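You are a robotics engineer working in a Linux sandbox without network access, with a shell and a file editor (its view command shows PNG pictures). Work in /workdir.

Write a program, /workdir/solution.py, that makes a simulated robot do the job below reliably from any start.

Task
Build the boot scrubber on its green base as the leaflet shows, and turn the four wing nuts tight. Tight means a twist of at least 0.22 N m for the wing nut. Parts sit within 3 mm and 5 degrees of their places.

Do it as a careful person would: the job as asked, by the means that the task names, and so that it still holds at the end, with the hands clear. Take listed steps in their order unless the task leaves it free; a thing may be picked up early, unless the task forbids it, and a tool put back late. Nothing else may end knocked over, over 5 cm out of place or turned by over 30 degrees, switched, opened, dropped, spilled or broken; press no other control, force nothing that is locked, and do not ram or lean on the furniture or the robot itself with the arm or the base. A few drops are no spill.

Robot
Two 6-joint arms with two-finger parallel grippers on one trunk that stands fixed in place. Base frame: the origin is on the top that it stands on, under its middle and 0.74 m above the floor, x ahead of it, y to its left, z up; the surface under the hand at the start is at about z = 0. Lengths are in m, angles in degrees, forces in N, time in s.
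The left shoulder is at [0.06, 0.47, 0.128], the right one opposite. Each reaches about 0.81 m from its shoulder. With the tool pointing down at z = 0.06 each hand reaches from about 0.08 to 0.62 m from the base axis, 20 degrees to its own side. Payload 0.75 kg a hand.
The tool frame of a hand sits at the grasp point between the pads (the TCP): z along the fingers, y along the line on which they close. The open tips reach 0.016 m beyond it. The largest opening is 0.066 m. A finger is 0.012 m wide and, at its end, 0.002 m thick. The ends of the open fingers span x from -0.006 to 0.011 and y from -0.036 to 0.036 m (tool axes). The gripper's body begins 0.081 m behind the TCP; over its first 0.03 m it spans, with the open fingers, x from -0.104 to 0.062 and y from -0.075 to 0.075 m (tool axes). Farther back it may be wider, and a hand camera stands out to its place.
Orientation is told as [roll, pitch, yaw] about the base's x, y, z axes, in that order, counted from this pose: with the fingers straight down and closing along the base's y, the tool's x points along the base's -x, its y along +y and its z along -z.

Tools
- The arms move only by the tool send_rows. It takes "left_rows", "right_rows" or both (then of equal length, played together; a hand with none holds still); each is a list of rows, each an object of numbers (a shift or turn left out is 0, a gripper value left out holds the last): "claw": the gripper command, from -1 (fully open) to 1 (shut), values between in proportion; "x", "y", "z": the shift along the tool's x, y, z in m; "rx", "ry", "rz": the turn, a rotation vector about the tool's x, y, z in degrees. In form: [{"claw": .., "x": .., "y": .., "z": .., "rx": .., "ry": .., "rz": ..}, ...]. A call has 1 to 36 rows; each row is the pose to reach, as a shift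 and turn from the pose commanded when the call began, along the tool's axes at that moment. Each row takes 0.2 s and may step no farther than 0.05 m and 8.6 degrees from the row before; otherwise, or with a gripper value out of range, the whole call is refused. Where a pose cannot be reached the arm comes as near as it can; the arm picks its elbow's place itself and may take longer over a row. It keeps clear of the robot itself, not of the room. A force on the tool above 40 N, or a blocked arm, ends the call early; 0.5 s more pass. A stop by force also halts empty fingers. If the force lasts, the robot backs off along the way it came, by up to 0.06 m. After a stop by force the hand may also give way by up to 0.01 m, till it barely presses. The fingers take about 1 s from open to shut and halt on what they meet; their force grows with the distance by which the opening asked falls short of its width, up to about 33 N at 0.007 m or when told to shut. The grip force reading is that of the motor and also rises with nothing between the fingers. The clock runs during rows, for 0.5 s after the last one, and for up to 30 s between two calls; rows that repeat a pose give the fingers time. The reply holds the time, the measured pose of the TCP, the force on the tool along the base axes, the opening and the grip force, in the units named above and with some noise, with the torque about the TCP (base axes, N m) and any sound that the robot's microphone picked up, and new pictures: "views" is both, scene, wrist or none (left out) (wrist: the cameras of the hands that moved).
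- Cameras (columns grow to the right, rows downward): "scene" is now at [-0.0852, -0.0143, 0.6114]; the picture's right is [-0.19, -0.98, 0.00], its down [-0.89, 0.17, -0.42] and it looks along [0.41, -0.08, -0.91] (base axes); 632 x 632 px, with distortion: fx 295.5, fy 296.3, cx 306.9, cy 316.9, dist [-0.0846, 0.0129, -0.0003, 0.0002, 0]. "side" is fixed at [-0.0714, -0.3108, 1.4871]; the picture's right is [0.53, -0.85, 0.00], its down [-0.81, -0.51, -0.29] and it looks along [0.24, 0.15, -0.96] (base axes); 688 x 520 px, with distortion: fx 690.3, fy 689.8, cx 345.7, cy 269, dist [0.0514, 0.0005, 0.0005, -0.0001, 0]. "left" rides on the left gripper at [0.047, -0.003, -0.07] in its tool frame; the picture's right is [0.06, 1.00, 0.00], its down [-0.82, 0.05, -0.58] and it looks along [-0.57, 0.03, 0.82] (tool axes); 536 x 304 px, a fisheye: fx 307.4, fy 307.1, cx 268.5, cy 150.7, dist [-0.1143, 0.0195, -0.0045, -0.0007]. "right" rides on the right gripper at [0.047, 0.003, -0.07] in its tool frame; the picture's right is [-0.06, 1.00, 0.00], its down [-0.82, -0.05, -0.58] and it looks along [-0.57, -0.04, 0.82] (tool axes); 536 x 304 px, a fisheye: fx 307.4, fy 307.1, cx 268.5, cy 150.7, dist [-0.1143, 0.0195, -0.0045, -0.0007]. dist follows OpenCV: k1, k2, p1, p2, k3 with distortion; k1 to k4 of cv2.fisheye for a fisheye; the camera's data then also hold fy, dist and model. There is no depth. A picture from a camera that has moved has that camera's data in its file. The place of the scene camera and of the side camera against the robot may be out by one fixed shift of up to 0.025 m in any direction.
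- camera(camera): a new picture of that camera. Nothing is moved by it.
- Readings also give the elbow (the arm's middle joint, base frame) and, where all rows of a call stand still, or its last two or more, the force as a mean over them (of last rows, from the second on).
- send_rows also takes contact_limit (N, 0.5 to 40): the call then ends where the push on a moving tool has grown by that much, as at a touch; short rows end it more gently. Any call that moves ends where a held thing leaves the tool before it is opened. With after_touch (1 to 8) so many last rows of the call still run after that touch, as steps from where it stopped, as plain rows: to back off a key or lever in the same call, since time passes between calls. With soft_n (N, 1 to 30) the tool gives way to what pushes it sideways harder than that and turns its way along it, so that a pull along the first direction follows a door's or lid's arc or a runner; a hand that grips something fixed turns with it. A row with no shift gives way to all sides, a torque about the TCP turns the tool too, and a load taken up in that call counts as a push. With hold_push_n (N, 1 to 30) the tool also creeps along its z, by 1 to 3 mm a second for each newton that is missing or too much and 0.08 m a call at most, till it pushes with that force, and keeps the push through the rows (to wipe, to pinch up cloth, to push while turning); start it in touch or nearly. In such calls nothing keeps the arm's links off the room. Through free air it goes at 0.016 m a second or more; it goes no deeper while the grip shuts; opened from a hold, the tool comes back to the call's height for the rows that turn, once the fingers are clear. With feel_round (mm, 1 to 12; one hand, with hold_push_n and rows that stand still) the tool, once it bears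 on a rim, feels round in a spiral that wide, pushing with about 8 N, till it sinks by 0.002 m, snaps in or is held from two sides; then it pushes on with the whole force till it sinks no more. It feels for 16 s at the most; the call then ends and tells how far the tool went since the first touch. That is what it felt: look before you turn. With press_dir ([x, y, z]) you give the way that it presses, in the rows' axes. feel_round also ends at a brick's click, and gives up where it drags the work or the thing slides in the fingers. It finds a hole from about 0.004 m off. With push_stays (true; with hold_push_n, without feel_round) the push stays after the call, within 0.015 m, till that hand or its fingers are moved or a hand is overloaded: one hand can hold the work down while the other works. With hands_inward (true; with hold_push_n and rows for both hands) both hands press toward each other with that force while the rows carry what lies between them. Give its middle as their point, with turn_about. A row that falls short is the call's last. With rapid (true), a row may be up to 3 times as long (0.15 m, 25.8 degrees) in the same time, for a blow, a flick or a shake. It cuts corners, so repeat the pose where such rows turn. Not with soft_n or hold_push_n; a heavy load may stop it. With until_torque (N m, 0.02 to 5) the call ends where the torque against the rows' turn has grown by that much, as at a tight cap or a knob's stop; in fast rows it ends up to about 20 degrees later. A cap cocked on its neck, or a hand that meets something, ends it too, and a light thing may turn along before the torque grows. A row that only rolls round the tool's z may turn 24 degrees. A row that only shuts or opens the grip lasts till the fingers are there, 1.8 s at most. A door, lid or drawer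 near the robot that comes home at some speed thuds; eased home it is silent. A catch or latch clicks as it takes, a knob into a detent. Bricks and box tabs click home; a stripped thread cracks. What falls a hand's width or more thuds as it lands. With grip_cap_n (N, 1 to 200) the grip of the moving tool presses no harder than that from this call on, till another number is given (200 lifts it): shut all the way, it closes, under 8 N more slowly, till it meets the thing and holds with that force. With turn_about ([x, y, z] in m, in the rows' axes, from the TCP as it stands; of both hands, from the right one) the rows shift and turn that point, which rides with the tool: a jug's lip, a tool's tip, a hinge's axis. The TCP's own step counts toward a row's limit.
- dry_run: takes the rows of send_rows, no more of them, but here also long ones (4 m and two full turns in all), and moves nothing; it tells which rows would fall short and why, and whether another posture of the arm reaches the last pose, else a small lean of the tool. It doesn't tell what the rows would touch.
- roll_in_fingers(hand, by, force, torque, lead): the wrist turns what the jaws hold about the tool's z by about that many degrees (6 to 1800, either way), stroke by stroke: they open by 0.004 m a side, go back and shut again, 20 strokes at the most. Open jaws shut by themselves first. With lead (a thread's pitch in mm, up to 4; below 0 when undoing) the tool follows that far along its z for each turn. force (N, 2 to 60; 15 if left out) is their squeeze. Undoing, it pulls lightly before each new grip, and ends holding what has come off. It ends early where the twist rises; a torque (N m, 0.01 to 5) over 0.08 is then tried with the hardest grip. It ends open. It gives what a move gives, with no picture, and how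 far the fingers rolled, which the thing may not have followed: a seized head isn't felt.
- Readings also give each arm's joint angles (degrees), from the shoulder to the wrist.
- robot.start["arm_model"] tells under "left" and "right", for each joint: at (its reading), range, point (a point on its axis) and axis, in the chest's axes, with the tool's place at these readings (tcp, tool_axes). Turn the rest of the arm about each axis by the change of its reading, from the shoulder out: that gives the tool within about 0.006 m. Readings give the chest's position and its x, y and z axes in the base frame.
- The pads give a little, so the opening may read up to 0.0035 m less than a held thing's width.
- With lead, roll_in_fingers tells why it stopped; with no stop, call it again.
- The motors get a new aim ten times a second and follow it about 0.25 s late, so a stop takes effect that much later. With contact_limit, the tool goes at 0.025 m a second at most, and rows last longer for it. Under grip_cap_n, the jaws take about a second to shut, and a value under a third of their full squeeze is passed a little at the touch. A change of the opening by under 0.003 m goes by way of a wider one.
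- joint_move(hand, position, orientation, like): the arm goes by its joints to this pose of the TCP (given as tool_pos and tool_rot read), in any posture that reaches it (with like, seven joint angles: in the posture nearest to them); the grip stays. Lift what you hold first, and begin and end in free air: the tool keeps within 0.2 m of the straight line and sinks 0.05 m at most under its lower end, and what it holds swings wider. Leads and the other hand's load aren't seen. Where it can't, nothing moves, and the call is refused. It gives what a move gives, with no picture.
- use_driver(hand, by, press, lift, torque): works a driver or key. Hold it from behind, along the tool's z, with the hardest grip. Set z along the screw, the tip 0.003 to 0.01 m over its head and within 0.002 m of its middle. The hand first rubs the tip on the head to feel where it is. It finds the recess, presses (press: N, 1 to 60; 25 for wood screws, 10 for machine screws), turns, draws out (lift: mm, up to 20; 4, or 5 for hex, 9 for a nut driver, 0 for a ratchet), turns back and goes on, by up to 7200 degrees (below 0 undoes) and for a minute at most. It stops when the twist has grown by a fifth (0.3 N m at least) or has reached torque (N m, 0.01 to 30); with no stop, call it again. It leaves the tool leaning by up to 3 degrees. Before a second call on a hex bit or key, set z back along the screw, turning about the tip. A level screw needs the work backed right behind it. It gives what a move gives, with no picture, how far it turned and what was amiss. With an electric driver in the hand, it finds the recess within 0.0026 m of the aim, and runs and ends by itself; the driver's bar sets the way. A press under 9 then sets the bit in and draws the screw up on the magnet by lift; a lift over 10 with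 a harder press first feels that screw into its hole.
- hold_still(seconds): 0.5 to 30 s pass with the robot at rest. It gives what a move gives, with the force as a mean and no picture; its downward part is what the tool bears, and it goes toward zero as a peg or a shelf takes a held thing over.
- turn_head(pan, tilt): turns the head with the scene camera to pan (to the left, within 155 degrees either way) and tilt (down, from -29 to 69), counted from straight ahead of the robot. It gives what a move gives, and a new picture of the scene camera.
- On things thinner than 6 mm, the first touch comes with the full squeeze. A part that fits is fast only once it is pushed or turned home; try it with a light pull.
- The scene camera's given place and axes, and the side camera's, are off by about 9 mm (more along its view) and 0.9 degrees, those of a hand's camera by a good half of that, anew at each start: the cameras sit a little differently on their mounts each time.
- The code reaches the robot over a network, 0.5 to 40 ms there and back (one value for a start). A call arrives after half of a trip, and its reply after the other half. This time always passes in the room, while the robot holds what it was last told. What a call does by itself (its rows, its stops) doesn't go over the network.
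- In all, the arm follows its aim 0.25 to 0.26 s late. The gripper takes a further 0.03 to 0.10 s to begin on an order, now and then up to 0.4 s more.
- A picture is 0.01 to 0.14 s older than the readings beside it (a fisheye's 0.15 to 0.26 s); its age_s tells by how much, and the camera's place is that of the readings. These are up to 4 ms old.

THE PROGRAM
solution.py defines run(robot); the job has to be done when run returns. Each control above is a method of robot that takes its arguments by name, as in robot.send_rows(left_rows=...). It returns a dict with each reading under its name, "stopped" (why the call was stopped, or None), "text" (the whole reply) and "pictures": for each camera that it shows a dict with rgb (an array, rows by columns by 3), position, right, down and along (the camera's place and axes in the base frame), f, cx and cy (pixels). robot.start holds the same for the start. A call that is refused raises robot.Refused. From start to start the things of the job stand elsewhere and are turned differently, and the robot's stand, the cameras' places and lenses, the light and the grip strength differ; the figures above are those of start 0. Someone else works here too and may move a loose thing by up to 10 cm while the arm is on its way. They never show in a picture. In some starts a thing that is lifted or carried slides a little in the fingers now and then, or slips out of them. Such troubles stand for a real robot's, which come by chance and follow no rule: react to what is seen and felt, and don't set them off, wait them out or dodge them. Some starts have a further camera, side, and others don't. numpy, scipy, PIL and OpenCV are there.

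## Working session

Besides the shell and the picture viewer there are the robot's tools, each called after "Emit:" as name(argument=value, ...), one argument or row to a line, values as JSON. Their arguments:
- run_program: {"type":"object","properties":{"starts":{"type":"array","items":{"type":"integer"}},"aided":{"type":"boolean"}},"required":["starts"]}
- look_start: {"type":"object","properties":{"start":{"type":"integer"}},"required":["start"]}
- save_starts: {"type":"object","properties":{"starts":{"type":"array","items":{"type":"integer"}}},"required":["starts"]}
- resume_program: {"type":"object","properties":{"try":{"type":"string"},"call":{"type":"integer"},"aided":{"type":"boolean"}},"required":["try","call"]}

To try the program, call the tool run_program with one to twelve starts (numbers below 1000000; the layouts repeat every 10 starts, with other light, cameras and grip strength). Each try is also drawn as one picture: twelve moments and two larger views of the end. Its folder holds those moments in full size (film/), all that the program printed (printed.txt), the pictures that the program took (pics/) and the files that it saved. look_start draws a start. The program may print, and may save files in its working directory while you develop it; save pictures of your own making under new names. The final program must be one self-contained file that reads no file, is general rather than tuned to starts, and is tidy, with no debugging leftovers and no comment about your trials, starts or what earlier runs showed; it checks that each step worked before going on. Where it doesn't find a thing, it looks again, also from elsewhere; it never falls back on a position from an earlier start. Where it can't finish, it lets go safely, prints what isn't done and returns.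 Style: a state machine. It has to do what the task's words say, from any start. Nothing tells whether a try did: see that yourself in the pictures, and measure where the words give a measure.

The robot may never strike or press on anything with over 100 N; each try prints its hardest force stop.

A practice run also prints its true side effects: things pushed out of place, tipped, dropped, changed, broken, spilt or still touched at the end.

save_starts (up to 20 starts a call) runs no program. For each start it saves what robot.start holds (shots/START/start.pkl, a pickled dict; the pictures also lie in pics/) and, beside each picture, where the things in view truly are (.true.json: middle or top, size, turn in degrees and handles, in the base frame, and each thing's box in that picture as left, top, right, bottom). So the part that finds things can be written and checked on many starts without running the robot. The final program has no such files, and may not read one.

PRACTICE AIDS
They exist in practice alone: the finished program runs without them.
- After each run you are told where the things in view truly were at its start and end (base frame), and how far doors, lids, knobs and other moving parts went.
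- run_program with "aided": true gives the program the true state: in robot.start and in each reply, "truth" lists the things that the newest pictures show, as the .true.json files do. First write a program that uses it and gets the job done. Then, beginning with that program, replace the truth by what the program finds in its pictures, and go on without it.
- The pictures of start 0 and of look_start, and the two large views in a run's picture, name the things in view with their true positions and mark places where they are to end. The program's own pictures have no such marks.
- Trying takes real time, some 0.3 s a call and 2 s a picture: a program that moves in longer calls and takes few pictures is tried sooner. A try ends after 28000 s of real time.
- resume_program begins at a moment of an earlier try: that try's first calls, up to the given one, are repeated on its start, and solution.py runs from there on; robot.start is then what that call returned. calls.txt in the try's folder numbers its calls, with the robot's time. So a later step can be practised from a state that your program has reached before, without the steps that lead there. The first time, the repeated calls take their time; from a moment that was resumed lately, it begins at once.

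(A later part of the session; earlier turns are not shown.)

```bash
cd /workdir; sed -n 1,420p src/m_job.py
```

```text
# ---------------------------------------------------------------- the job, as a state machine

MOST_SETBACKS, MOST_TRIES, MOST_STROKES = 9, 6, 26
PITCH, TIGHT, OVER_STRIP, AROUND_NUT = 1.25 * MM, 0.38, 2.5 * MM, 0.054


class Builder:
    """Each state is a method that does one step, checks it and returns the next state.

    get_ready -> choose -> inspect -> grasp -> bring -> align -> insert -> lower -> verify -> choose ...
    A wing nut goes insert -> start_nut -> run_down <-> tighten -> verify. A part that no arm can take
    straight to its seat goes grasp -> lay_down, or inspect -> draw_near. A Setback leads to recover."""

    def __init__(self, robot):
        self.cell = Cell(robot)
        self.bench, self.arms, self.planner = self.cell.bench, self.cell.arms, Planner(self.cell)
        self.ready, self.move, self.surveyed_for = False, None, None
        self.watching = self.shaken = False
        self.setbacks = self.searches = self.detours = self.tries = 0
        self.nut_grip, self.running_torques = None, []

    def run(self):
        state = self.get_ready
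        while state:
            state = self.advance(state)

    def advance(self, state):
        try:
            return state()
        except (Setback, self.cell.robot.Refused, ValueError) as setback:
            print("setback in %s: %s" % (state.__name__, setback))
            self.setbacks += 1
            if state == self.finish:
                return self.report
            return self.recover if self.setbacks < MOST_SETBACKS else self.give_up

    # -- getting ready and choosing

    def get_ready(self):
        cell, bench = self.cell, self.bench
        for arm in self.arms:
            cell.park(arm, self.setbacks % 2)
            if arm.finger_sighting is None and not cell.sight_fingers(arm):
                raise Setback("the fingers were not seen")
        views = [cell.head_view(pan + 7 * self.setbacks * (-1) ** self.setbacks) for pan in (0, -38, 38)]
        if not bench.find_base(views[0]):
            raise Setback("the base was not found")
        seen = inverse(bench.base.frame) @ views[0].frame
        bench.learn_head(views[0])
        for view in views[1:]:
            bench.place_head(view)
        bench.find_leaflet(views)
        for arm in self.arms:
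            if not cell.calibrate(arm):
                raise Setback("the %s arm could not be calibrated" % arm.side)
        cell.adjust()
        views[0].frame, bench.leaflet = bench.base.frame @ seen, []
        bench.learn_head(views[0])
        self.ready, self.setbacks = True, 0
        return self.choose

    def wanted_kinds(self):
        """The kinds of part that the leaflet's present step still needs."""
        wanted = ([kind for kind in step if self.bench.free_seats(kind)] for step in STEPS)
        return next(filter(None, wanted), [])

    def choose(self):
        kinds = self.wanted_kinds()
        for arm in self.arms:
            arm.correct()
        if not kinds:
            return self.finish
        if self.shaken:
            return self.review
        if kinds[0] not in (self.surveyed_for or ()):
            self.cell.survey()
            self.surveyed_for = kinds
        self.detours += 1
        if self.detours > 12:
            self.detours = 0
            raise Setback("no part gets to its seat")
        self.move = self.planner.best_move([part for kind in kinds for part in self.bench.loose(kind)], self.arms)
        if self.move is None:
            return self.search
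        return self.take() if self.move.part.astray else self.inspect

    def take(self):
        return self.grasp if self.move.pull is None else self.draw_near

    def search(self):
        """Looks for parts from other places: with the arms parked elsewhere, then with the hands' cameras."""
        bench, kinds = self.bench, self.wanted_kinds()
        parts = [part for kind in kinds for part in bench.loose(kind)]
        self.searches, self.detours = self.searches + (not self.cell.patches), 0
        if self.searches % 4 == 1:
            self.cell.survey(1)
        elif self.searches % 4 == 2:
            bench.upset.update(kinds)
            for part in parts:
                self.hunt(part)
            for kind in [kind for kind in kinds if len(bench.loose(kind)) < len(bench.free_seats(kind))]:
                bench.parts.append(Part(kind, bench.base.frame))
                self.hunt(bench.parts[-1])
        elif self.searches % 4 == 3:
            for part in parts:
                bench.rule_out(part)
            self.cell.comb_table(kinds)
        else:
            bench.ruled_out.clear()
            self.planner.failed_grips.clear()
            raise Setback("no %s is found that can be taken" % kinds[0].name)
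        return self.choose

    def hunt(self, part):
        """Looks from several sides for a part that may lie in any way near its place, or forgets it."""
        part.astray = True
        views = self.cell.views_around(part.frame[:3, 3])
        if len(views) < 2 or not self.bench.trace(views, part, 0.17):
            self.bench.parts.remove(part)

    # -- taking a part

    def inspect(self):
        """Measures the chosen part with the hand that is to take it."""
        arm, part, other = self.move.arm, self.move.part, self.cell.other(self.move.arm)
        distances = (0.16, 0.2, 0.25, 0.32) if len(part.kind.holes) == 1 else (0.2, 0.25, 0.3, 0.35, 0.42)
        if Crowd(other.bodies()).clearance([part], 0.25) < 0.25:
            self.cell.park(other)
        tried, views = [], []
        while len(tried) < 2:
            if self.cell.go_and_see(arm, part, self.bench.bodies(), distances, (48, 62, 76), other.bodies(),
                                    part.frame @ self.move.grip.tool, tried=tried):
                views.append(arm.look())
                if self.bench.pinpoint(views[-1], part):
                    self.move = self.planner.best_move([part], [arm], self.move.clearing)
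                    if self.move is None or self.move.part is not part:
                        return self.choose
                    return self.take()
                tried.append(arm.tool)
            elif self.cell.is_parked(other):
                break
            else:
                self.cell.park(other)
        self.bench.rule_out(part)
        if part.kind in self.bench.upset:
            self.bench.parts.append(Part(part.kind, part.frame))
            self.hunt(self.bench.parts[-1])
        if part.kind is NUT and views:
            self.bench.take_stock(views[:1], whole_table=False)
        else:
            self.surveyed_for = None
        return self.choose

    def grasp(self):
        arm, part, grip = self.move.arm, self.move.part, self.move.grip
        self.cell.travel(arm, backed_off(part.frame @ grip.tool), grip.opening)
        found = self.bench.still_there(arm.look(), part)
        tool = part.frame @ grip.tool
        self.planner.failed_grips.append(tool)
        if not found:
            raise Setback("the %s has been moved" % part.kind.name)
        arm.glide(backed_off(tool, 0.04), 0.05)
        arm.settle(backed_off(tool, 0.04), PAD[None], 1.5 * MM)
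        if arm.glide(backed_off(tool, 0.005), 0.03, contact_limit=20):
            raise Setback("the fingers met something")
        arm.glide(tool, 0.015)
        if arm.miss(tool, PAD[None]) > 5 * MM or arm.settle(tool, PAD[None], 0.9 * MM, 3) > 2.6 * MM:
            raise Setback("the fingers did not get down")
        if not -min(4.5 * MM, 0.6 * grip.width) < arm.set_opening(0) - grip.width < 2.5 * MM:
            raise Setback("the fingers did not close on the " + part.kind.name)
        self.planner.failed_grips.pop()
        self.cell.held[arm] = part, self.pinched(inverse(arm.tool) @ part.frame)
        arm.load, self.tries, self.watching = part.kind.mass, 0, False
        if self.move.seat is not None and self.threaded():
            return self.lower
        if part.astray:
            part.astray = False
            self.cell.withdraw(arm)
        else:
            self.cell.lift_off(arm)
        self.check_hold()
        return self.lay_down if self.move.seat is None else self.bring

    def pinched(self, in_hand):
        """The nearest pose that flat fingers allow the held part: it can only slide and rock between them."""
        slip = gap(pose(-PAD) @ in_hand @ self.move.grip.tool @ pose(PAD), pose())
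        slip *= (1, 0, 1, 0, 1, self.move.part.kind is NUT)
        return pose(PAD) @ nudged(pose(), slip) @ pose(-PAD) @ inverse(self.move.grip.tool)

    def check_hold(self):
        if self.move.arm.opening < EMPTY or not self.move.arm.shut or self.move.arm not in self.cell.held:
            raise Setback("the %s has slipped out" % self.move.part.kind.name)

    def tool_for(self, height):
        """The tool's pose that has the held part at the given height over its target."""
        arm = self.move.arm
        tool = raised(self.move.target, height) @ inverse(self.cell.held[arm][1])
        return arm.leaned(tool) if self.move.part.kind is NUT else tool

    def follow_hand(self):
        """Notes where the held part is now; returns its step from the target."""
        part, in_hand = self.cell.held[self.move.arm]
        part.frame = self.move.arm.tool @ in_hand
        return gap(part.frame, self.move.target)

    def let_go(self, opening):
        arm = self.move.arm
        del self.cell.held[arm]
        self.move.part.frame = self.move.target
        arm.set_opening(opening)
        arm.load = 0.0

    def lay_down(self):
        arm, part, grip = self.move.arm, self.move.part, self.move.grip
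        rescued = grip in part.kind.rescues
        self.cell.travel(arm, self.tool_for(0.06))
        self.check_hold()
        if not arm.glide(self.tool_for(0.005), 0.03, free=False, contact_limit=20):
            arm.glide(self.tool_for(0 if rescued else -MM), 0.015, free=False)
        self.let_go(grip.width + 7 * MM if rescued else grip.opening)
        if not part.upright:
            sideways = pose(-0.025 * unit(arm.tool[:3, 2] * (1, 1, 0.2))) @ arm.tool
            if arm.reaches(sideways, 0):
                arm.glide(sideways, 0.02, free=False)
        part.frame = flattened(part.frame)
        arm.glide(backed_off(arm.tool, 0.055), 0.06)
        return self.choose

    def draw_near(self):
        """Reaches over the part with shut fingers and draws it across the table."""
        arm, part = self.move.arm, self.move.part
        tool = part.frame @ self.move.grip.tool
        self.cell.travel(arm, raised(tool, 0.04), 0.0)
        arm.glide(raised(tool, 0.015), 0.03)
        arm.settle(raised(tool, 0.015), PAD[None], 2 * MM)
        arm.glide(tool, 0.015, free=False, contact_limit=15)
        arm.glide(pose(self.move.pull) @ tool, 0.025, free=False, contact_limit=20)
        arm.glide(raised(arm.tool, 0.05), 0.05)
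        part.frame, part.astray, self.surveyed_for = self.move.target, False, None
        return self.choose

    # -- setting a part on its pegs

    def peg_top(self):
        """The height over its seat at which the held part meets the pegs."""
        return self.move.part.kind.peg + self.bench.base.frame[2, 3] - self.move.target[2, 3]

    def bring(self):
        """Carries the part to well above its seat, and has the other hand's camera watch the place."""
        arm, part, target = self.move.arm, self.move.part, self.move.target
        lever = norm(carry(self.cell.held[arm][1], Body(part.solids, pose()).corners()) - PAD).max()
        high = self.tool_for(self.planner.hover_height(part.kind, target) + 1.3 * lever * SLIP)
        inward = unit((SHOULDERS[arm.side] - high[:3, 3]) * (1, 1, 0))
        stages = [pose(inward * distance) @ high for distance in np.arange(0, 0.1, 0.01)]
        self.cell.travel(arm, next((stage for margin in (5, 2, 0) for stage in stages
                                    if arm.reaches(stage, margin * DEG)), high))
        self.check_hold()
        self.follow_hand()
        twists = np.arange(0, 360, 45) * DEG if part.kind is NUT else [0]
        way = [body for tool in (self.tool_for(0), self.tool_for(self.peg_top()), arm.tool) if arm.reaches(tool, 0)
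               for twist in twists
               for body in arm.bodies(joints_for(arm.side, tool) + np.eye(6)[5] * twist, WIDE_OPEN)[2:]]
        other = self.cell.other(arm)
        self.watching = self.cell.go_and_see(other, part, self.bench.bodies() + arm.bodies(),
                                             (0.2, 0.25, 0.3, 0.36, 0.44), (22, 33, 44), way + [part],
                                             also=Body(part.solids, target).corners())
        if not self.watching:
            self.cell.park(other)
        return self.align

    def look_at_work(self):
        """Pictures of the work from both hands, each with the things that it may show."""
        arm = self.move.arm
        views = [arm.look()] + ([self.cell.other(arm).look()] if self.watching else [])
        return list(zip(views, [self.bench.bodies(), self.bench.bodies() + arm.bodies()]))

    def landmarks(self):
        """The base and the parts that the present one is to rest on."""
        level = self.move.target[2, 3]
        return [self.bench.base] + [part for part in self.bench.seated()
                                    if abs(part.corners()[:, 2].max() - level) < 2 * MM
                                    and norm(part.frame[:3, 3] - self.move.target[:3, 3]) < 0.1]

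    def slid_poses(self, sightings, pad, search):
        """Where the held part may be: first where it is believed, then where it seems to have slid."""
        part = self.move.part
        guesses, long = [part.frame], len(part.kind.holes) > 1
        if search and part.kind is NUT:
            search_pose(sightings, pad, (0.005, 0, 0.004, 0, 12 * DEG, 40 * DEG), (MM, 1, MM, 1, 4 * DEG, 4 * DEG))
        elif search and not long:
            search_pose(sightings, pad, (0.008, 0, 0.008, 0, 18 * DEG, 0), (1.2 * MM, 1, 1.2 * MM, 1, 3 * DEG, 1))
        elif search:
            search_pose(sightings, pose(pad[:3, 3], part.frame[:3, :3]), (0, 0, 0.01, 0, 22 * DEG, 0),
                        (1, 1, 0.7 * MM, 1, 0.5 * DEG, 1))
        guesses += [part.frame] * search
        for part.frame in guesses[:] if long else ():
            search_pose(sightings, part.frame, (0.02, 0, 0, 0, 0, 0), (0.7 * MM,) * 6, part.frame[:3, 0])
            guesses.append(part.frame)
        return [guess for i, guess in enumerate(guesses) if not any(np.allclose(guess, old) for old in guesses[:i])]

    def measure_held(self, search=False):
        """Measures the held part against the base with both hands' cameras; returns how well it fits."""
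        self.check_hold()
        arm, part, landmarks = self.move.arm, self.move.part, self.landmarks()
        arm.correct()
        self.cell.held[arm] = part, self.pinched(self.cell.held[arm][1])
        (own, _), *others = sights = self.look_at_work()
        self.follow_hand()
        for view, scene in others:
            fit([(view, body, scene) for body in landmarks], [Belief([view], 1 * MM, 0.2 * DEG)], (4, 3, 2))
        pad, of_part = arm.tool @ pose(PAD - Z * 4 * MM), [(view, part, scene) for view, scene in sights]
        of_base = [(view, body, scene) for view, scene in sights for body in landmarks]
        cameras = [thing for view, _ in sights for thing in (view, *view.screens)]
        starts, trials = [thing.frame for thing in cameras], []
        margin = 0.02 if len(part.kind.holes) > 1 else 0.05
        for part.frame in self.slid_poses(of_part, pad, search):
            for thing, frame in zip(cameras, starts):
                thing.frame = frame
            rocking = np.array([0.5, 3, 6 if part.kind is NUT else 0.3]) * DEG
            support = fit(of_part + of_base,
                          [Belief([own, part, *own.screens], 0.8 * MM, 0.2 * DEG, pad),
                           Belief([part], np.array([1.2, 0.3, 1.5]) * MM, rocking, pad),
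                           *(Belief([view], 0.5 * MM, 0.1 * DEG) for view, _ in others)], (6, 4, 3, 2))
            trials.append((share(support[:len(sights)]) - margin * bool(trials), support, own.frame, part.frame))
        _, support, camera, part.frame = max(trials, key=lambda trial: trial[0])
        if support[len(sights):, 1].sum() > 40 and share(support[len(sights):]) < 0.3:
            raise Setback("the base is not where it was")
        arm.correct(camera @ inverse(arm.mount))
        self.cell.held[arm] = part, inverse(arm.tool) @ part.frame
        if part.kind is NUT:
            self.move.target = self.move.target @ flat_pose(0, 0, 0, gap(part.frame, self.move.target)[5])
        return share(support[:len(sights)])

    def align(self):
        arm, part = self.move.arm, self.move.part
        self.tries += 1
        if self.tries > MOST_TRIES:
            raise Setback("the %s does not go on" % part.kind.name)
        if self.measure_held(search=True) < 0.33:
            raise Setback("the %s is not seen in the fingers" % part.kind.name)
        way = [self.tool_for(height) for height in (0, self.peg_top() + 0.01)]
        if self.planner.hand_room(arm, Crowd(self.cell.obstacles(arm)), way, arm.opening) < -2.5 * MM:
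            raise Setback("the %s has slid too far in the fingers" % part.kind.name)
        level = self.tool_for(self.follow_hand()[2])
        if arm.reaches(level):
            arm.glide(level, 0.04)
        arm.glide(way[1], 0.04)
        self.measure_held(search=True)
        return self.insert

    def threaded(self):
        """Whether all the part's holes are believed to be on their pegs, below the tops."""
        part = self.move.part
        miss = carry(part.frame, part.kind.holes) - carry(raised(self.move.target, self.peg_top()), part.kind.holes)
        return miss[:, 2].max() < -2.5 * MM and norm(miss[:, :2]).max() < 3.5 * MM

    def on_pegs(self):
        if self.measure_held() < 0.5:
            self.measure_held(search=True)
        return self.threaded()

    def feel_around(self, height, radius):
        """Rubs the part over the pegs in a spiral, so that the soft arm drops it in where it fits."""
        arm, tool, centre = self.move.arm, self.tool_for(height), raised(self.move.target, height)
        lever = abs(self.move.part.kind.holes).max() or np.inf
        steps = [radius * np.sin(angle / 8) ** 0.7
                 * np.array([np.cos(angle), np.sin(angle), 0, 0, 0, 0.7 * np.sin(0.6 * angle) / lever])
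                 for angle in np.linspace(0, 8 * np.pi, 34, endpoint=False)] + [np.zeros(6)] * 2
        arm.play([joints_for(arm.side, nudged(centre, step) @ inverse(centre) @ tool) for step in steps], free=False)

    def insert(self):
        arm, part, top = self.move.arm, self.move.part, self.peg_top()
        onward = self.start_nut if part.kind is NUT else self.lower
        arm.glide(self.tool_for(top + 0.005), 0.015)
        arm.glide(self.tool_for(top + 0.002), 0.01)
        arm.settle(self.tool_for(top + 0.002), carry(self.cell.held[arm][1], part.kind.holes), 0.8 * MM, 3)
        arm.glide(self.tool_for(top - 0.0055), 0.008, free=False)
        if self.on_pegs():
            return onward
        self.feel_around(top - 0.005, 3 * MM)
        arm.glide(self.tool_for(top - 0.006), 0.008, free=False)
        if self.on_pegs() or part.kind is NUT:
            return onward
        arm.glide(self.tool_for(top + 0.012), 0.02, free=False)
        return self.align

    def lower(self):
        arm, part = self.move.arm, self.move.part
        for _ in range(4):
            if not arm.glide(self.tool_for(0.003), 0.03, free=False, contact_limit=20):
                arm.glide(self.tool_for(-0.0015), 0.01, free=False)
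            if self.measure_held() < 0.5:
                self.measure_held(search=True)
            height = (carry(part.frame, part.kind.holes) - self.move.target[:3, 3])[:, 2]
            if height.max() < 4 * MM:
                self.let_go(self.planner.widest_release(arm, self.move.grip))
                return self.verify
            self.feel_around(max(height.mean() - 0.004, -0.001), 1.5 * MM)
        raise Setback("the %s stuck on its way down" % part.kind.name)

    # -- screwing a wing nut on

    def sweep(self, angle, drop, step, **options):
        """Turns the hand clockwise about the stud, from the pose `nut_grip` on, while it sinks by `drop`."""
        arm, axis = self.move.arm, pose(self.move.target[:3, 3])
        tools = [axis @ flat_pose(0, 0, -drop * part, -angle * part) @ inverse(axis) @ self.nut_grip
                 for part in np.linspace(0, 1, int(abs(angle) / step) + 2)[1:]]
        self.nut_grip = tools[-1]
        return arm.play([joints_for(arm.side, arm.leaned(tool)) for tool in tools], free=False, **options)

    def grip_on_stud(self, height):
        """The pose that holds the nut as it is turned now, with its foot at the given height over the strip."""
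        nut = self.move.arm.tool @ self.cell.held[self.move.arm][1]
        spot = self.move.target[:3, 3] + Z * (height + OVER_STRIP)
        return flat_pose(*spot, yaw_of(nut)) @ self.move.grip.tool

    def start_nut(self):
        """Gives the nut its first turn under a light push, and tries it with a light pull."""
        arm, top = self.move.arm, self.peg_top()
        self.nut_grip = raised(self.move.target, top - 0.0055) @ inverse(self.cell.held[arm][1])
```

```bash
cd /workdir; sed -n 420,600p src/m_job.py; cat src/i_bench.py
```

```text
        self.nut_grip = raised(self.move.target, top - 0.0055) @ inverse(self.cell.held[arm][1])
        jammed = self.sweep(LAST_TWIST - arm.reading[5], PITCH, 7.5 * DEG, until_torque=0.25)
        before = arm.tool
        arm.glide(raised(before, 0.006), 0.01, free=False)
        if arm.tool[2, 3] - before[2, 3] < 2.8 * MM and not jammed:
            arm.glide(before, 0.01, free=False)
            self.nut_grip, self.running_torques = self.grip_on_stud(top - 0.005), []
            self.cell.held[arm], self.move.engaged = (self.move.part, inverse(self.move.grip.tool)), True
            return self.run_down
        if arm.glide(raised(before, 0.02), 0.02, free=False, contact_limit=20):
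            raise Setback("the wing nut has jammed")
        arm.swing([joints_for(arm.side, self.tool_for(top + 0.014))])
        return self.align

    def return_to_nut(self):
        """Brings the open fingers back around a nut that sits on its stud."""
        arm, nut, grip = self.move.arm, self.move.part, self.move.grip
        height = max(nut.frame[2, 3] - self.move.target[2, 3], 0) + OVER_STRIP
        tools = [flat_pose(*self.move.target[:3, 3] + Z * height, yaw_of(nut.frame) + half) @ grip.tool for half in (0, np.pi)]
        self.nut_grip = min(tools, key=lambda tool: abs(joints_for(arm.side, arm.leaned(tool))[5] - 70 * DEG))
        self.cell.travel(arm, arm.leaned(raised(self.nut_grip, 0.035)), AROUND_NUT)
        self.cell.held[arm], self.running_torques, self.watching = (nut, inverse(grip.tool)), [], False
        return self.run_down

    def twist_torque(self):
        return self.move.arm.reply[self.move.arm.side + "_wrist_torque"][2]

    def regrip_nut(self, angle):
        """Lets go of the nut, turns the hand by the angle above it and shuts again. True if it has the hub."""
        arm = self.move.arm
        arm.set_opening(AROUND_NUT)
        self.nut_grip = raised(self.nut_grip, 0.016)
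        arm.glide(arm.leaned(self.nut_grip), 0.05, free=False)
        self.sweep(angle, 0, 20 * DEG, rapid=True)
        self.nut_grip = raised(self.nut_grip, -0.016)
        if arm.glide(arm.leaned(self.nut_grip), 0.025, contact_limit=20):
            raise Setback("the fingers met something")
        arm.settle(arm.leaned(self.nut_grip), PAD[None], 1.2 * MM, 2)
        return -4.5 * MM < arm.set_opening(0) - self.move.grip.width < 4 * MM

    def run_down(self):
        """Takes a new grip half a turn back and turns on, till the nut resists."""
        arm, grip = self.move.arm, self.move.grip
        while len(self.running_torques) < MOST_STROKES:
            if not (self.regrip_nut(-np.pi) or self.regrip_nut(np.pi / 2)):
                raise Setback("the fingers did not close on the wing nut")
            height = (self.nut_grip @ inverse(grip.tool) - self.move.target)[2, 3] - OVER_STRIP
            angle = 90 * DEG - arm.reading[5]
            drop = np.clip(PITCH * angle / (2 * np.pi), 0, max(height, 0))
            stopped = self.sweep(angle, drop, 7 * DEG, until_torque=0.2)
            self.running_torques.append(self.twist_torque())
            self.move.part.frame = raised(self.nut_grip, -OVER_STRIP) @ inverse(grip.tool)
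            if stopped:
                self.nut_grip = self.grip_on_stud(max(height - drop, 0))
                return self.tighten
        raise Setback("the wing nut turns without getting tight")

    def tighten(self):
        """Turns on in small steps till the torque stands well above what the wrist's friction shows."""
        arm, start = self.move.arm, self.move.arm.reading[5]
        friction = np.clip(np.median(self.running_torques), 0.08, 0.2)
        while arm.reading[5] < min(start + 70 * DEG, LAST_TWIST):
            self.sweep(3.5 * DEG, 0, 1.3 * DEG)
            if self.twist_torque() > friction + TIGHT:
                arm.send([arm.aim] * 3)
                if self.twist_torque() > friction + TIGHT - 0.05:
                    self.let_go(0.05)
                    return self.verify
            if arm.reading[5] < joints_for(arm.side, arm.leaned(self.nut_grip))[5] - arm.offsets[5] - 15 * DEG:
                raise Setback("the wrist does not follow")
        return self.run_down

    # -- checking, recovering and ending

    def verify(self):
        """Draws the hand back and sees that the part lies in its seat."""
        arm, part, target = self.move.arm, self.move.part, self.move.target
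        clear = raised(arm.tool, self.planner.hover_height(part.kind, target) + 0.01)
        arm.glide(clear if arm.reaches(clear) else arm.leaned(clear), 0.05)
        sights = self.look_at_work()
        sightings = [(view, part, scene) for view, scene in sights]
        if part.kind is NUT:
            search_pose(sightings, target, (MM, MM, 0.004, 0, 0, 90 * DEG), (MM, MM, MM, 1, 1, 4 * DEG))
        beliefs = [Belief([part], 2 * MM, 1.5 * DEG), *(Belief([view], 0.8 * MM, 0.2 * DEG) for view, _ in sights)]
        sightings += [(view, body, scene) for view, scene in sights for body in self.landmarks()]
        support = fit(sightings, beliefs, (5, 3, 2))
        miss = norm(carry(part.frame, part.kind.holes) - carry(target, part.kind.holes)).max()
        if share(support[:len(sights)]) < 0.25 or miss > 4.5 * MM:
            raise Setback("the %s is not seen in its seat" % part.kind.name)
        return self.count_in

    def count_in(self):
        self.move.part.seat, self.move.part.frame = self.move.seat, self.move.target
        self.cell.patches = []
        self.setbacks = self.searches = self.detours = 0
        return self.choose

    def recover(self):
        """Frees the hands, puts down what one of them holds, and has the bench looked at anew."""
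        self.surveyed_for = None
        for arm in self.arms:
            if arm in self.cell.held and self.move.engaged:
                del self.cell.held[arm]
                arm.set_opening(AROUND_NUT)
            self.cell.withdraw(arm)
        if not self.ready:
            return self.get_ready
        self.shaken = True
        if self.setbacks > 1:
            self.bench.upset.update(self.wanted_kinds())
        for arm, (part, _) in self.cell.held.items():
            spot = self.planner.spot_for(arm, part, self.move.grip, onward=False)
            if spot is None:
                raise Setback("there is no place for the " + part.kind.name)
            self.move = Move(arm, part, self.move.grip, spot)
            self.cell.held[arm] = part, inverse(self.move.grip.tool)
            return self.lay_down
        return self.choose

    def review(self):
        """After a setback, finds the base anew and sees what has become of the part that was being moved."""
        move, start = self.move, self.bench.base.frame
        self.cell.follow_base()
        self.shaken = False
        if move and move.part.seat is None and move.part in self.bench.parts:
            if move.seat is not None and (move.engaged or norm(move.part.frame[:2, 3] - move.target[:2, 3]) < 0.02):
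                move.target = self.bench.base.frame @ inverse(start) @ move.target
                return self.look_at_seat
            if move.part.astray:
                self.hunt(move.part)
        self.move = None
        return self.choose

    def look_at_seat(self):
        """Sees whether a part that has left the fingers over its seat is on its pegs, and goes on from there."""
        arm, part, target = self.move.arm, self.move.part, self.move.target
        self.cell.park(self.cell.other(arm))
        ghost = Body(part.solids, raised(target, self.peg_top()))
        found = (self.cell.go_and_see(arm, Body(part.solids, target), self.bench.bodies(part), (0.16, 0.2, 0.25, 0.32),
                                      (35, 48, 62), [ghost], also=ghost.corners())
                 and self.bench.find_on_pegs(arm.look(), part, target))
        if not (found or (self.move.engaged and self.setbacks < 4)):
            self.move = None
            self.hunt(part)
            return self.choose
        part.astray, self.move.engaged = False, part.kind is NUT
        if part.kind is NUT:
            return self.return_to_nut
        if (carry(part.frame, part.kind.holes) - target[:3, 3])[:, 2].max() > 3 * MM:
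            return self.grasp
        return self.count_in

    def give_up(self):
        """Lets go of a part that could not be put down in a free place, as low as it can be brought."""
        for arm in list(self.cell.held):
            del self.cell.held[arm]
            low = raised(arm.tool, PAD[2] - arm.tool[2, 3])
            if arm.reaches(low):
                arm.glide(low, 0.03, free=False, contact_limit=15)
            arm.set_opening(arm.opening + 0.012)
        return self.finish

    def finish(self):
        for arm in self.arms:
            self.cell.withdraw(arm)
        for arm in self.arms:
            self.cell.park(arm)
        return self.report

    def report(self):
        left = ["%d x %s" % (len(self.bench.free_seats(kind)), kind.name)
                for step in STEPS for kind in step if self.bench.free_seats(kind)]
        print("not done: " + ", ".join(left) if left else "the boot scrubber is built and its wing nuts are tight")


def run(robot):
    Builder(robot).run()
# ---------------------------------------------------------------- what is known of the bench

WALL, LEAST_SUPPORT = 0.765, 0.3
TABLE_TOP = [box((-100, 900), (-900, 900), (-23, -3), TABLE, False)]
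HEAD_POLE = Body(POLE, pose())
ROOM = [Body([box((WALL / MM, 800), (-900, 900), (0, 700), CLUTTER, False)], pose()), HEAD_POLE]


class Bench:
    def __init__(self):
        self.base, self.leaflet, self.racks, self.parts, self.ruled_out = None, [], [], [], []
        self.head_shift, self.head_turn = np.zeros(3), np.eye(3)
        self.unexplained, self.upset = np.zeros((0, 3)), set()

    def bodies(self, without=None):
        return ([self.base] * (self.base is not None) + self.leaflet + self.racks
                + [part for part in self.parts if part is not without])

    def seated(self):
        return [part for part in self.parts if part.seat is not None]

    def loose(self, kind):
        return [part for part in self.parts if part.kind is kind and part.seat is None]

    def strays(self):
        return [part for part in self.parts if part.astray]

    def free_seats(self, kind):
        taken = [part.seat for part in self.parts if part.kind is kind]
        return [seat for seat in range(len(kind.seats)) if seat not in taken]

    def seat_frame(self, kind, seat):
        return self.base.frame @ kind.seats[seat]

    def find_base(self, view):
        """Finds the base in a picture whose camera is not yet known well. True if it is there."""
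        score, frame = Ground([view]).best(BASE_PATTERN, FEET)
        if score < 0.5:
            return False
        base = Body(BASE, flat_pose(*frame[:3, 3], wrap(yaw_of(frame), np.pi)))
        support = fit([(view, base, [base])], [Belief([base], 0.02, np.array([2, 2, 5]) * DEG)], (8, 5, 3, 2))
        if share(support) < 0.4:
            return False
        self.base = Body(BASE, flat_pose(*base.frame[:2, 3], FEET, yaw_of(base.frame)))
        view.frame = self.base.frame @ inverse(base.frame) @ view.frame
        return True

    def learn_head(self, view):
        self.head_shift, self.head_turn = view.eye - view.given[:3, 3], view.given[:3, :3].T @ view.frame[:3, :3]

    def head_frame(self, view):
        return pose(view.given[:3, 3] + self.head_shift, view.given[:3, :3] @ self.head_turn)

    def place_head(self, view):
        """Finds the pose of the head's camera. Returns the support that the base gives to it."""
        view.frame = self.head_frame(view)
        built = [self.base] + self.seated()
        return fit([(view, self.base, built)], [Belief([view], 4 * MM, 0.4 * DEG)], (4, 3, 2))

    def track_base(self, view, reach, step, least):
        """Looks for the base within reach of its place, and moves it there with all that is on it."""
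        start, base = self.base.frame, Body(BASE, self.base.frame)
        search_pose([(view, base, [base] + self.seated())], start, (reach, reach, 0, 0, 0, reach / 0.2),
                    (step,) * 5 + (step / 0.12,))
        built = [base] + [Body(part.solids, base.frame @ inverse(start) @ part.frame) for part in self.seated()]
        belief = Belief(built, (step, step, 1e-5), (1e-4, 1e-4, step / 0.12))
        found = share(fit([(view, base, built)], [belief], (4, 3, 2))) > least
        for body in [self.base] + self.seated() if found else ():
            body.frame = base.frame @ inverse(start) @ body.frame
        return found

    def find_leaflet(self, views):
        score, frame = Ground(views).best(LEAFLET_PATTERN, yaws=np.arange(-44, 45, 2) * DEG)
        if score > 0.5:
            self.leaflet = [Body(LEAFLET, frame)]
            fit([(view, *self.leaflet, self.leaflet) for view in views],
                [Belief(self.leaflet, (0.015, 0.015, 1e-4), np.array([0.1, 1, 4]) * DEG)], (8, 5, 3))

    def rule_out(self, part):
        """Forgets a part that is not where it was thought to be."""
        self.parts.remove(part)
        self.ruled_out.append(part)

    def postures(self, kind):
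        return [posture for posture in kind.postures if kind in self.upset or not posture.fallen]

    def take_stock(self, views, whole_table=True):
        """Finds the loose parts. Wide pictures replace what was known of them, near ones add to it."""
        former = [part for part in self.parts if part.seat is None and not part.astray and whole_table]
        self.parts = [part for part in self.parts if part not in former]
        ground = Ground(views)
        ground.explain(self.leaflet + [HEAD_POLE], 4)
        ground.crop_to_table()
        ground.explain([self.base] + self.parts)
        for kind in SEARCH_ORDER:
            wanted = len(self.free_seats(kind))
            while 0 < wanted and len(self.loose(kind)) < wanted + 2 * (kind is NUT):
                postures = self.postures(kind)[:1 if kind is NUT else None]
                score, frame, posture = max(((*ground.best(posture.pattern, posture.level), posture)
                                             for posture in postures), key=lambda match: match[0])
                if score < posture.least_score * (1 if whole_table else 0.85):
                    break
                part = Part(kind, frame @ posture.rest)
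                ground.explain([part])
                if not part.is_among(self.ruled_out, 0.015) and part.corners()[:, 0].max() < WALL:
                    self.parts.append(part)
            for part in former:
                if part.kind is kind and len(self.loose(kind)) < wanted and not part.is_among(self.parts, 0.03):
                    self.parts.append(part)
        if not self.racks and len(self.loose(STRIP)) == 2:
            self.racks = [Body(RACK, flattened(part.frame)) for part in self.loose(STRIP)]
        if whole_table:
            strange = ~np.isin(ground.layer(4 * MM), (TABLE, CLUTTER, PAPER)).reshape(ground.shape)
            cells = ground.cells[ndimage.binary_opening(strange, np.ones((3, 3))).ravel()]
            self.unexplained = np.c_[cells, np.zeros(len(cells))]

    def still_there(self, view, part):
        """Checks a part's measured place in a picture from close above it, and refines it."""
        scene, start = self.bodies(), part.frame
        sightings, small = [(view, part, scene)], len(part.kind.holes) == 1
        if small:
            search_pose(sightings, pose(start[:3, 3]), (3 * MM, 3 * MM, 0, 0, 0, 24 * DEG), (0.75 * MM,) * 5 + (2 * DEG,))
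        belief = Belief([part], np.array([1, 1, 0.5]) * MM, np.array([0.1, 0.1, 4 if small else 1]) * DEG,
                        pose(part.frame[:3, 3]))
        support = fit(sightings, [belief], (3, 2) if small else (8, 5, 3, 2))
        colours = 0.3 if part.kind in (BAR, NUT) else agreement(view, part, scene)
        if support[0, 1] < 12 and colours > 0.5:
            part.frame = start
            return True
        if share(support) > 0.3 and colours > 0.2 and norm(gap(part.frame, start)[:3]) < 5 * MM:
            return True
        part.frame = start
        return False

    def try_posture(self, view, part, posture, flat):
        """Fits the part in a posture near a flat pose. Returns the support that it finds, and its pose."""
        kind, trial = part.kind, Part(part.kind, flat @ posture.rest)
        sightings = [(view, trial, self.bodies(part) + [trial])]
        span, swing = (0.012, 15 * DEG) if len(kind.holes) == 1 else (0.012, 1.4 * posture.pattern.yaw_step)
        search_pose(sightings, flat, (span, span, 0, 0, 0, swing * (kind is not SPACER or posture.fallen)),
                    (1.2 * MM,) * 5 + (swing / 4,))
        pivot = trial.frame @ inverse(posture.rest)
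        belief = Belief([trial], np.array([3, 3, 1]) * MM, (posture.wobble, 0.3 * DEG, 6 * DEG), pivot)
        return share(fit(sightings, [belief], (6, 4, 3, 2))), trial.frame

    def pinpoint(self, view, part):
        """Measures a loose part in a hand's picture. False if it is not near its place."""
        kind, centre = part.kind, part.frame[:3, 3]
        radius = 0.06 if kind in self.upset else 0.03
        ground = Ground([view], centre, radius + 0.17, 2 * MM)
        alike = (kind, BLACK_SOLE) if kind is SPACER else (kind,)
        ground.explain([body for body in self.bodies(part) if getattr(body, "kind", kind) in alike], 0)
        trials = []
        for posture in self.postures(kind):
            reach = radius + norm(posture.pattern.anchor)
            score, flat = ground.best(posture.pattern, posture.level, lambda cells: norm(cells - centre[:2]) < reach)
            if score < 0.7 * posture.least_score or norm(flat[:2, 3] - centre[:2]) > radius:
                if kind is not BAR or posture.fallen:
                    continue
                flat = flattened(part.frame)
            trials += [self.try_posture(view, part, posture, flat @ flat_pose(0, 0, 0, yaw)) for yaw in posture.yaws]
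        support, frame = max(trials, key=lambda pair: pair[0], default=(0, None))
        if support >= LEAST_SUPPORT:
            part.frame = frame
        return support >= LEAST_SUPPORT

    def find_on_pegs(self, view, part, target):
        """Looks for the part anywhere between its seat and the tops of its pegs. True if it is there."""
        kind, scene = part.kind, self.bodies(part)
        travel = kind.peg + self.base.frame[2, 3] - target[2, 3]
        belief = Belief([view], 1 * MM, 0.2 * DEG)
        fit([(view, self.base, scene)], [belief], (4, 3, 2))
        trials = []
        for height, yaw in itertools.product(np.arange(0, travel, 0.008), kind.postures[0].yaws if kind is NUT else [0]):
            trial = Part(kind, target @ flat_pose(0, 0, height, yaw))
            sightings = [(view, trial, scene + [trial])]
            search_pose(sightings, trial.frame, (0, 0, 0.005, 0, 5 * DEG * (len(kind.holes) > 1), 15 * DEG * (kind is NUT)),
                        (1, 1, MM, 1, 0.7 * DEG, 4 * DEG))
            belief = Belief([trial], np.array([0.5, 0.5, 2]) * MM, np.array([1, 1, 6 if kind is NUT else 0.3]) * DEG)
            trials.append((share(fit(sightings, [belief], (4, 3, 2))), trial.frame))
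        support, frame = max(trials, key=lambda pair: pair[0])
        if support >= 0.5:
            part.frame = frame
        return support >= 0.5

    def trace(self, views, part, radius):
        """Finds a fallen part, within the radius of its place, in pictures from several sides. True if it is there."""
        scene, trials = self.bodies(part), []
        for view in views:
            fit([(view, self.base, scene)], [Belief([view], 1 * MM, 0.2 * DEG)], (4, 3, 2))
        traces = Traces(views, scene + ROOM + [Body(TABLE_TOP, pose())])
        for score, frame in traces.best_poses(part.solids, part.frame[:3, 3], radius)[:6]:
            trial = Part(part.kind, frame)
            support = fit([(view, trial, scene + [trial]) for view in views],
                          [Belief([trial], 4 * MM, 6 * DEG)], (10, 7, 5, 3, 2))
            trials.append((min(share(support), 2 * score), trial.frame))
        support, frame = max(trials, key=lambda pair: pair[0])
        if support > 0.4:
            part.come_to_rest(frame)
        return support > 0.4

    def free_spots(self):
        """Places on the table that are clear of all known things, with the room around each."""
        spots = np.array(list(itertools.product(np.arange(0.08, 0.5, 0.02), np.arange(-0.4, 0.41, 0.025), [0.0])))
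        room = np.full(len(spots), np.inf)
        for solid, back, wire in Crowd(self.bodies() + ROOM).pieces:
            room = np.minimum(room, solid.distance(carry(back, spots + Z * max(wire[:, 2].min(), 0))))
        if len(self.unexplained):
            room = np.minimum(room, norm(spots[:, None] - self.unexplained[::3]).min(1))
        return spots[room > 0.035], room[room > 0.035]
```

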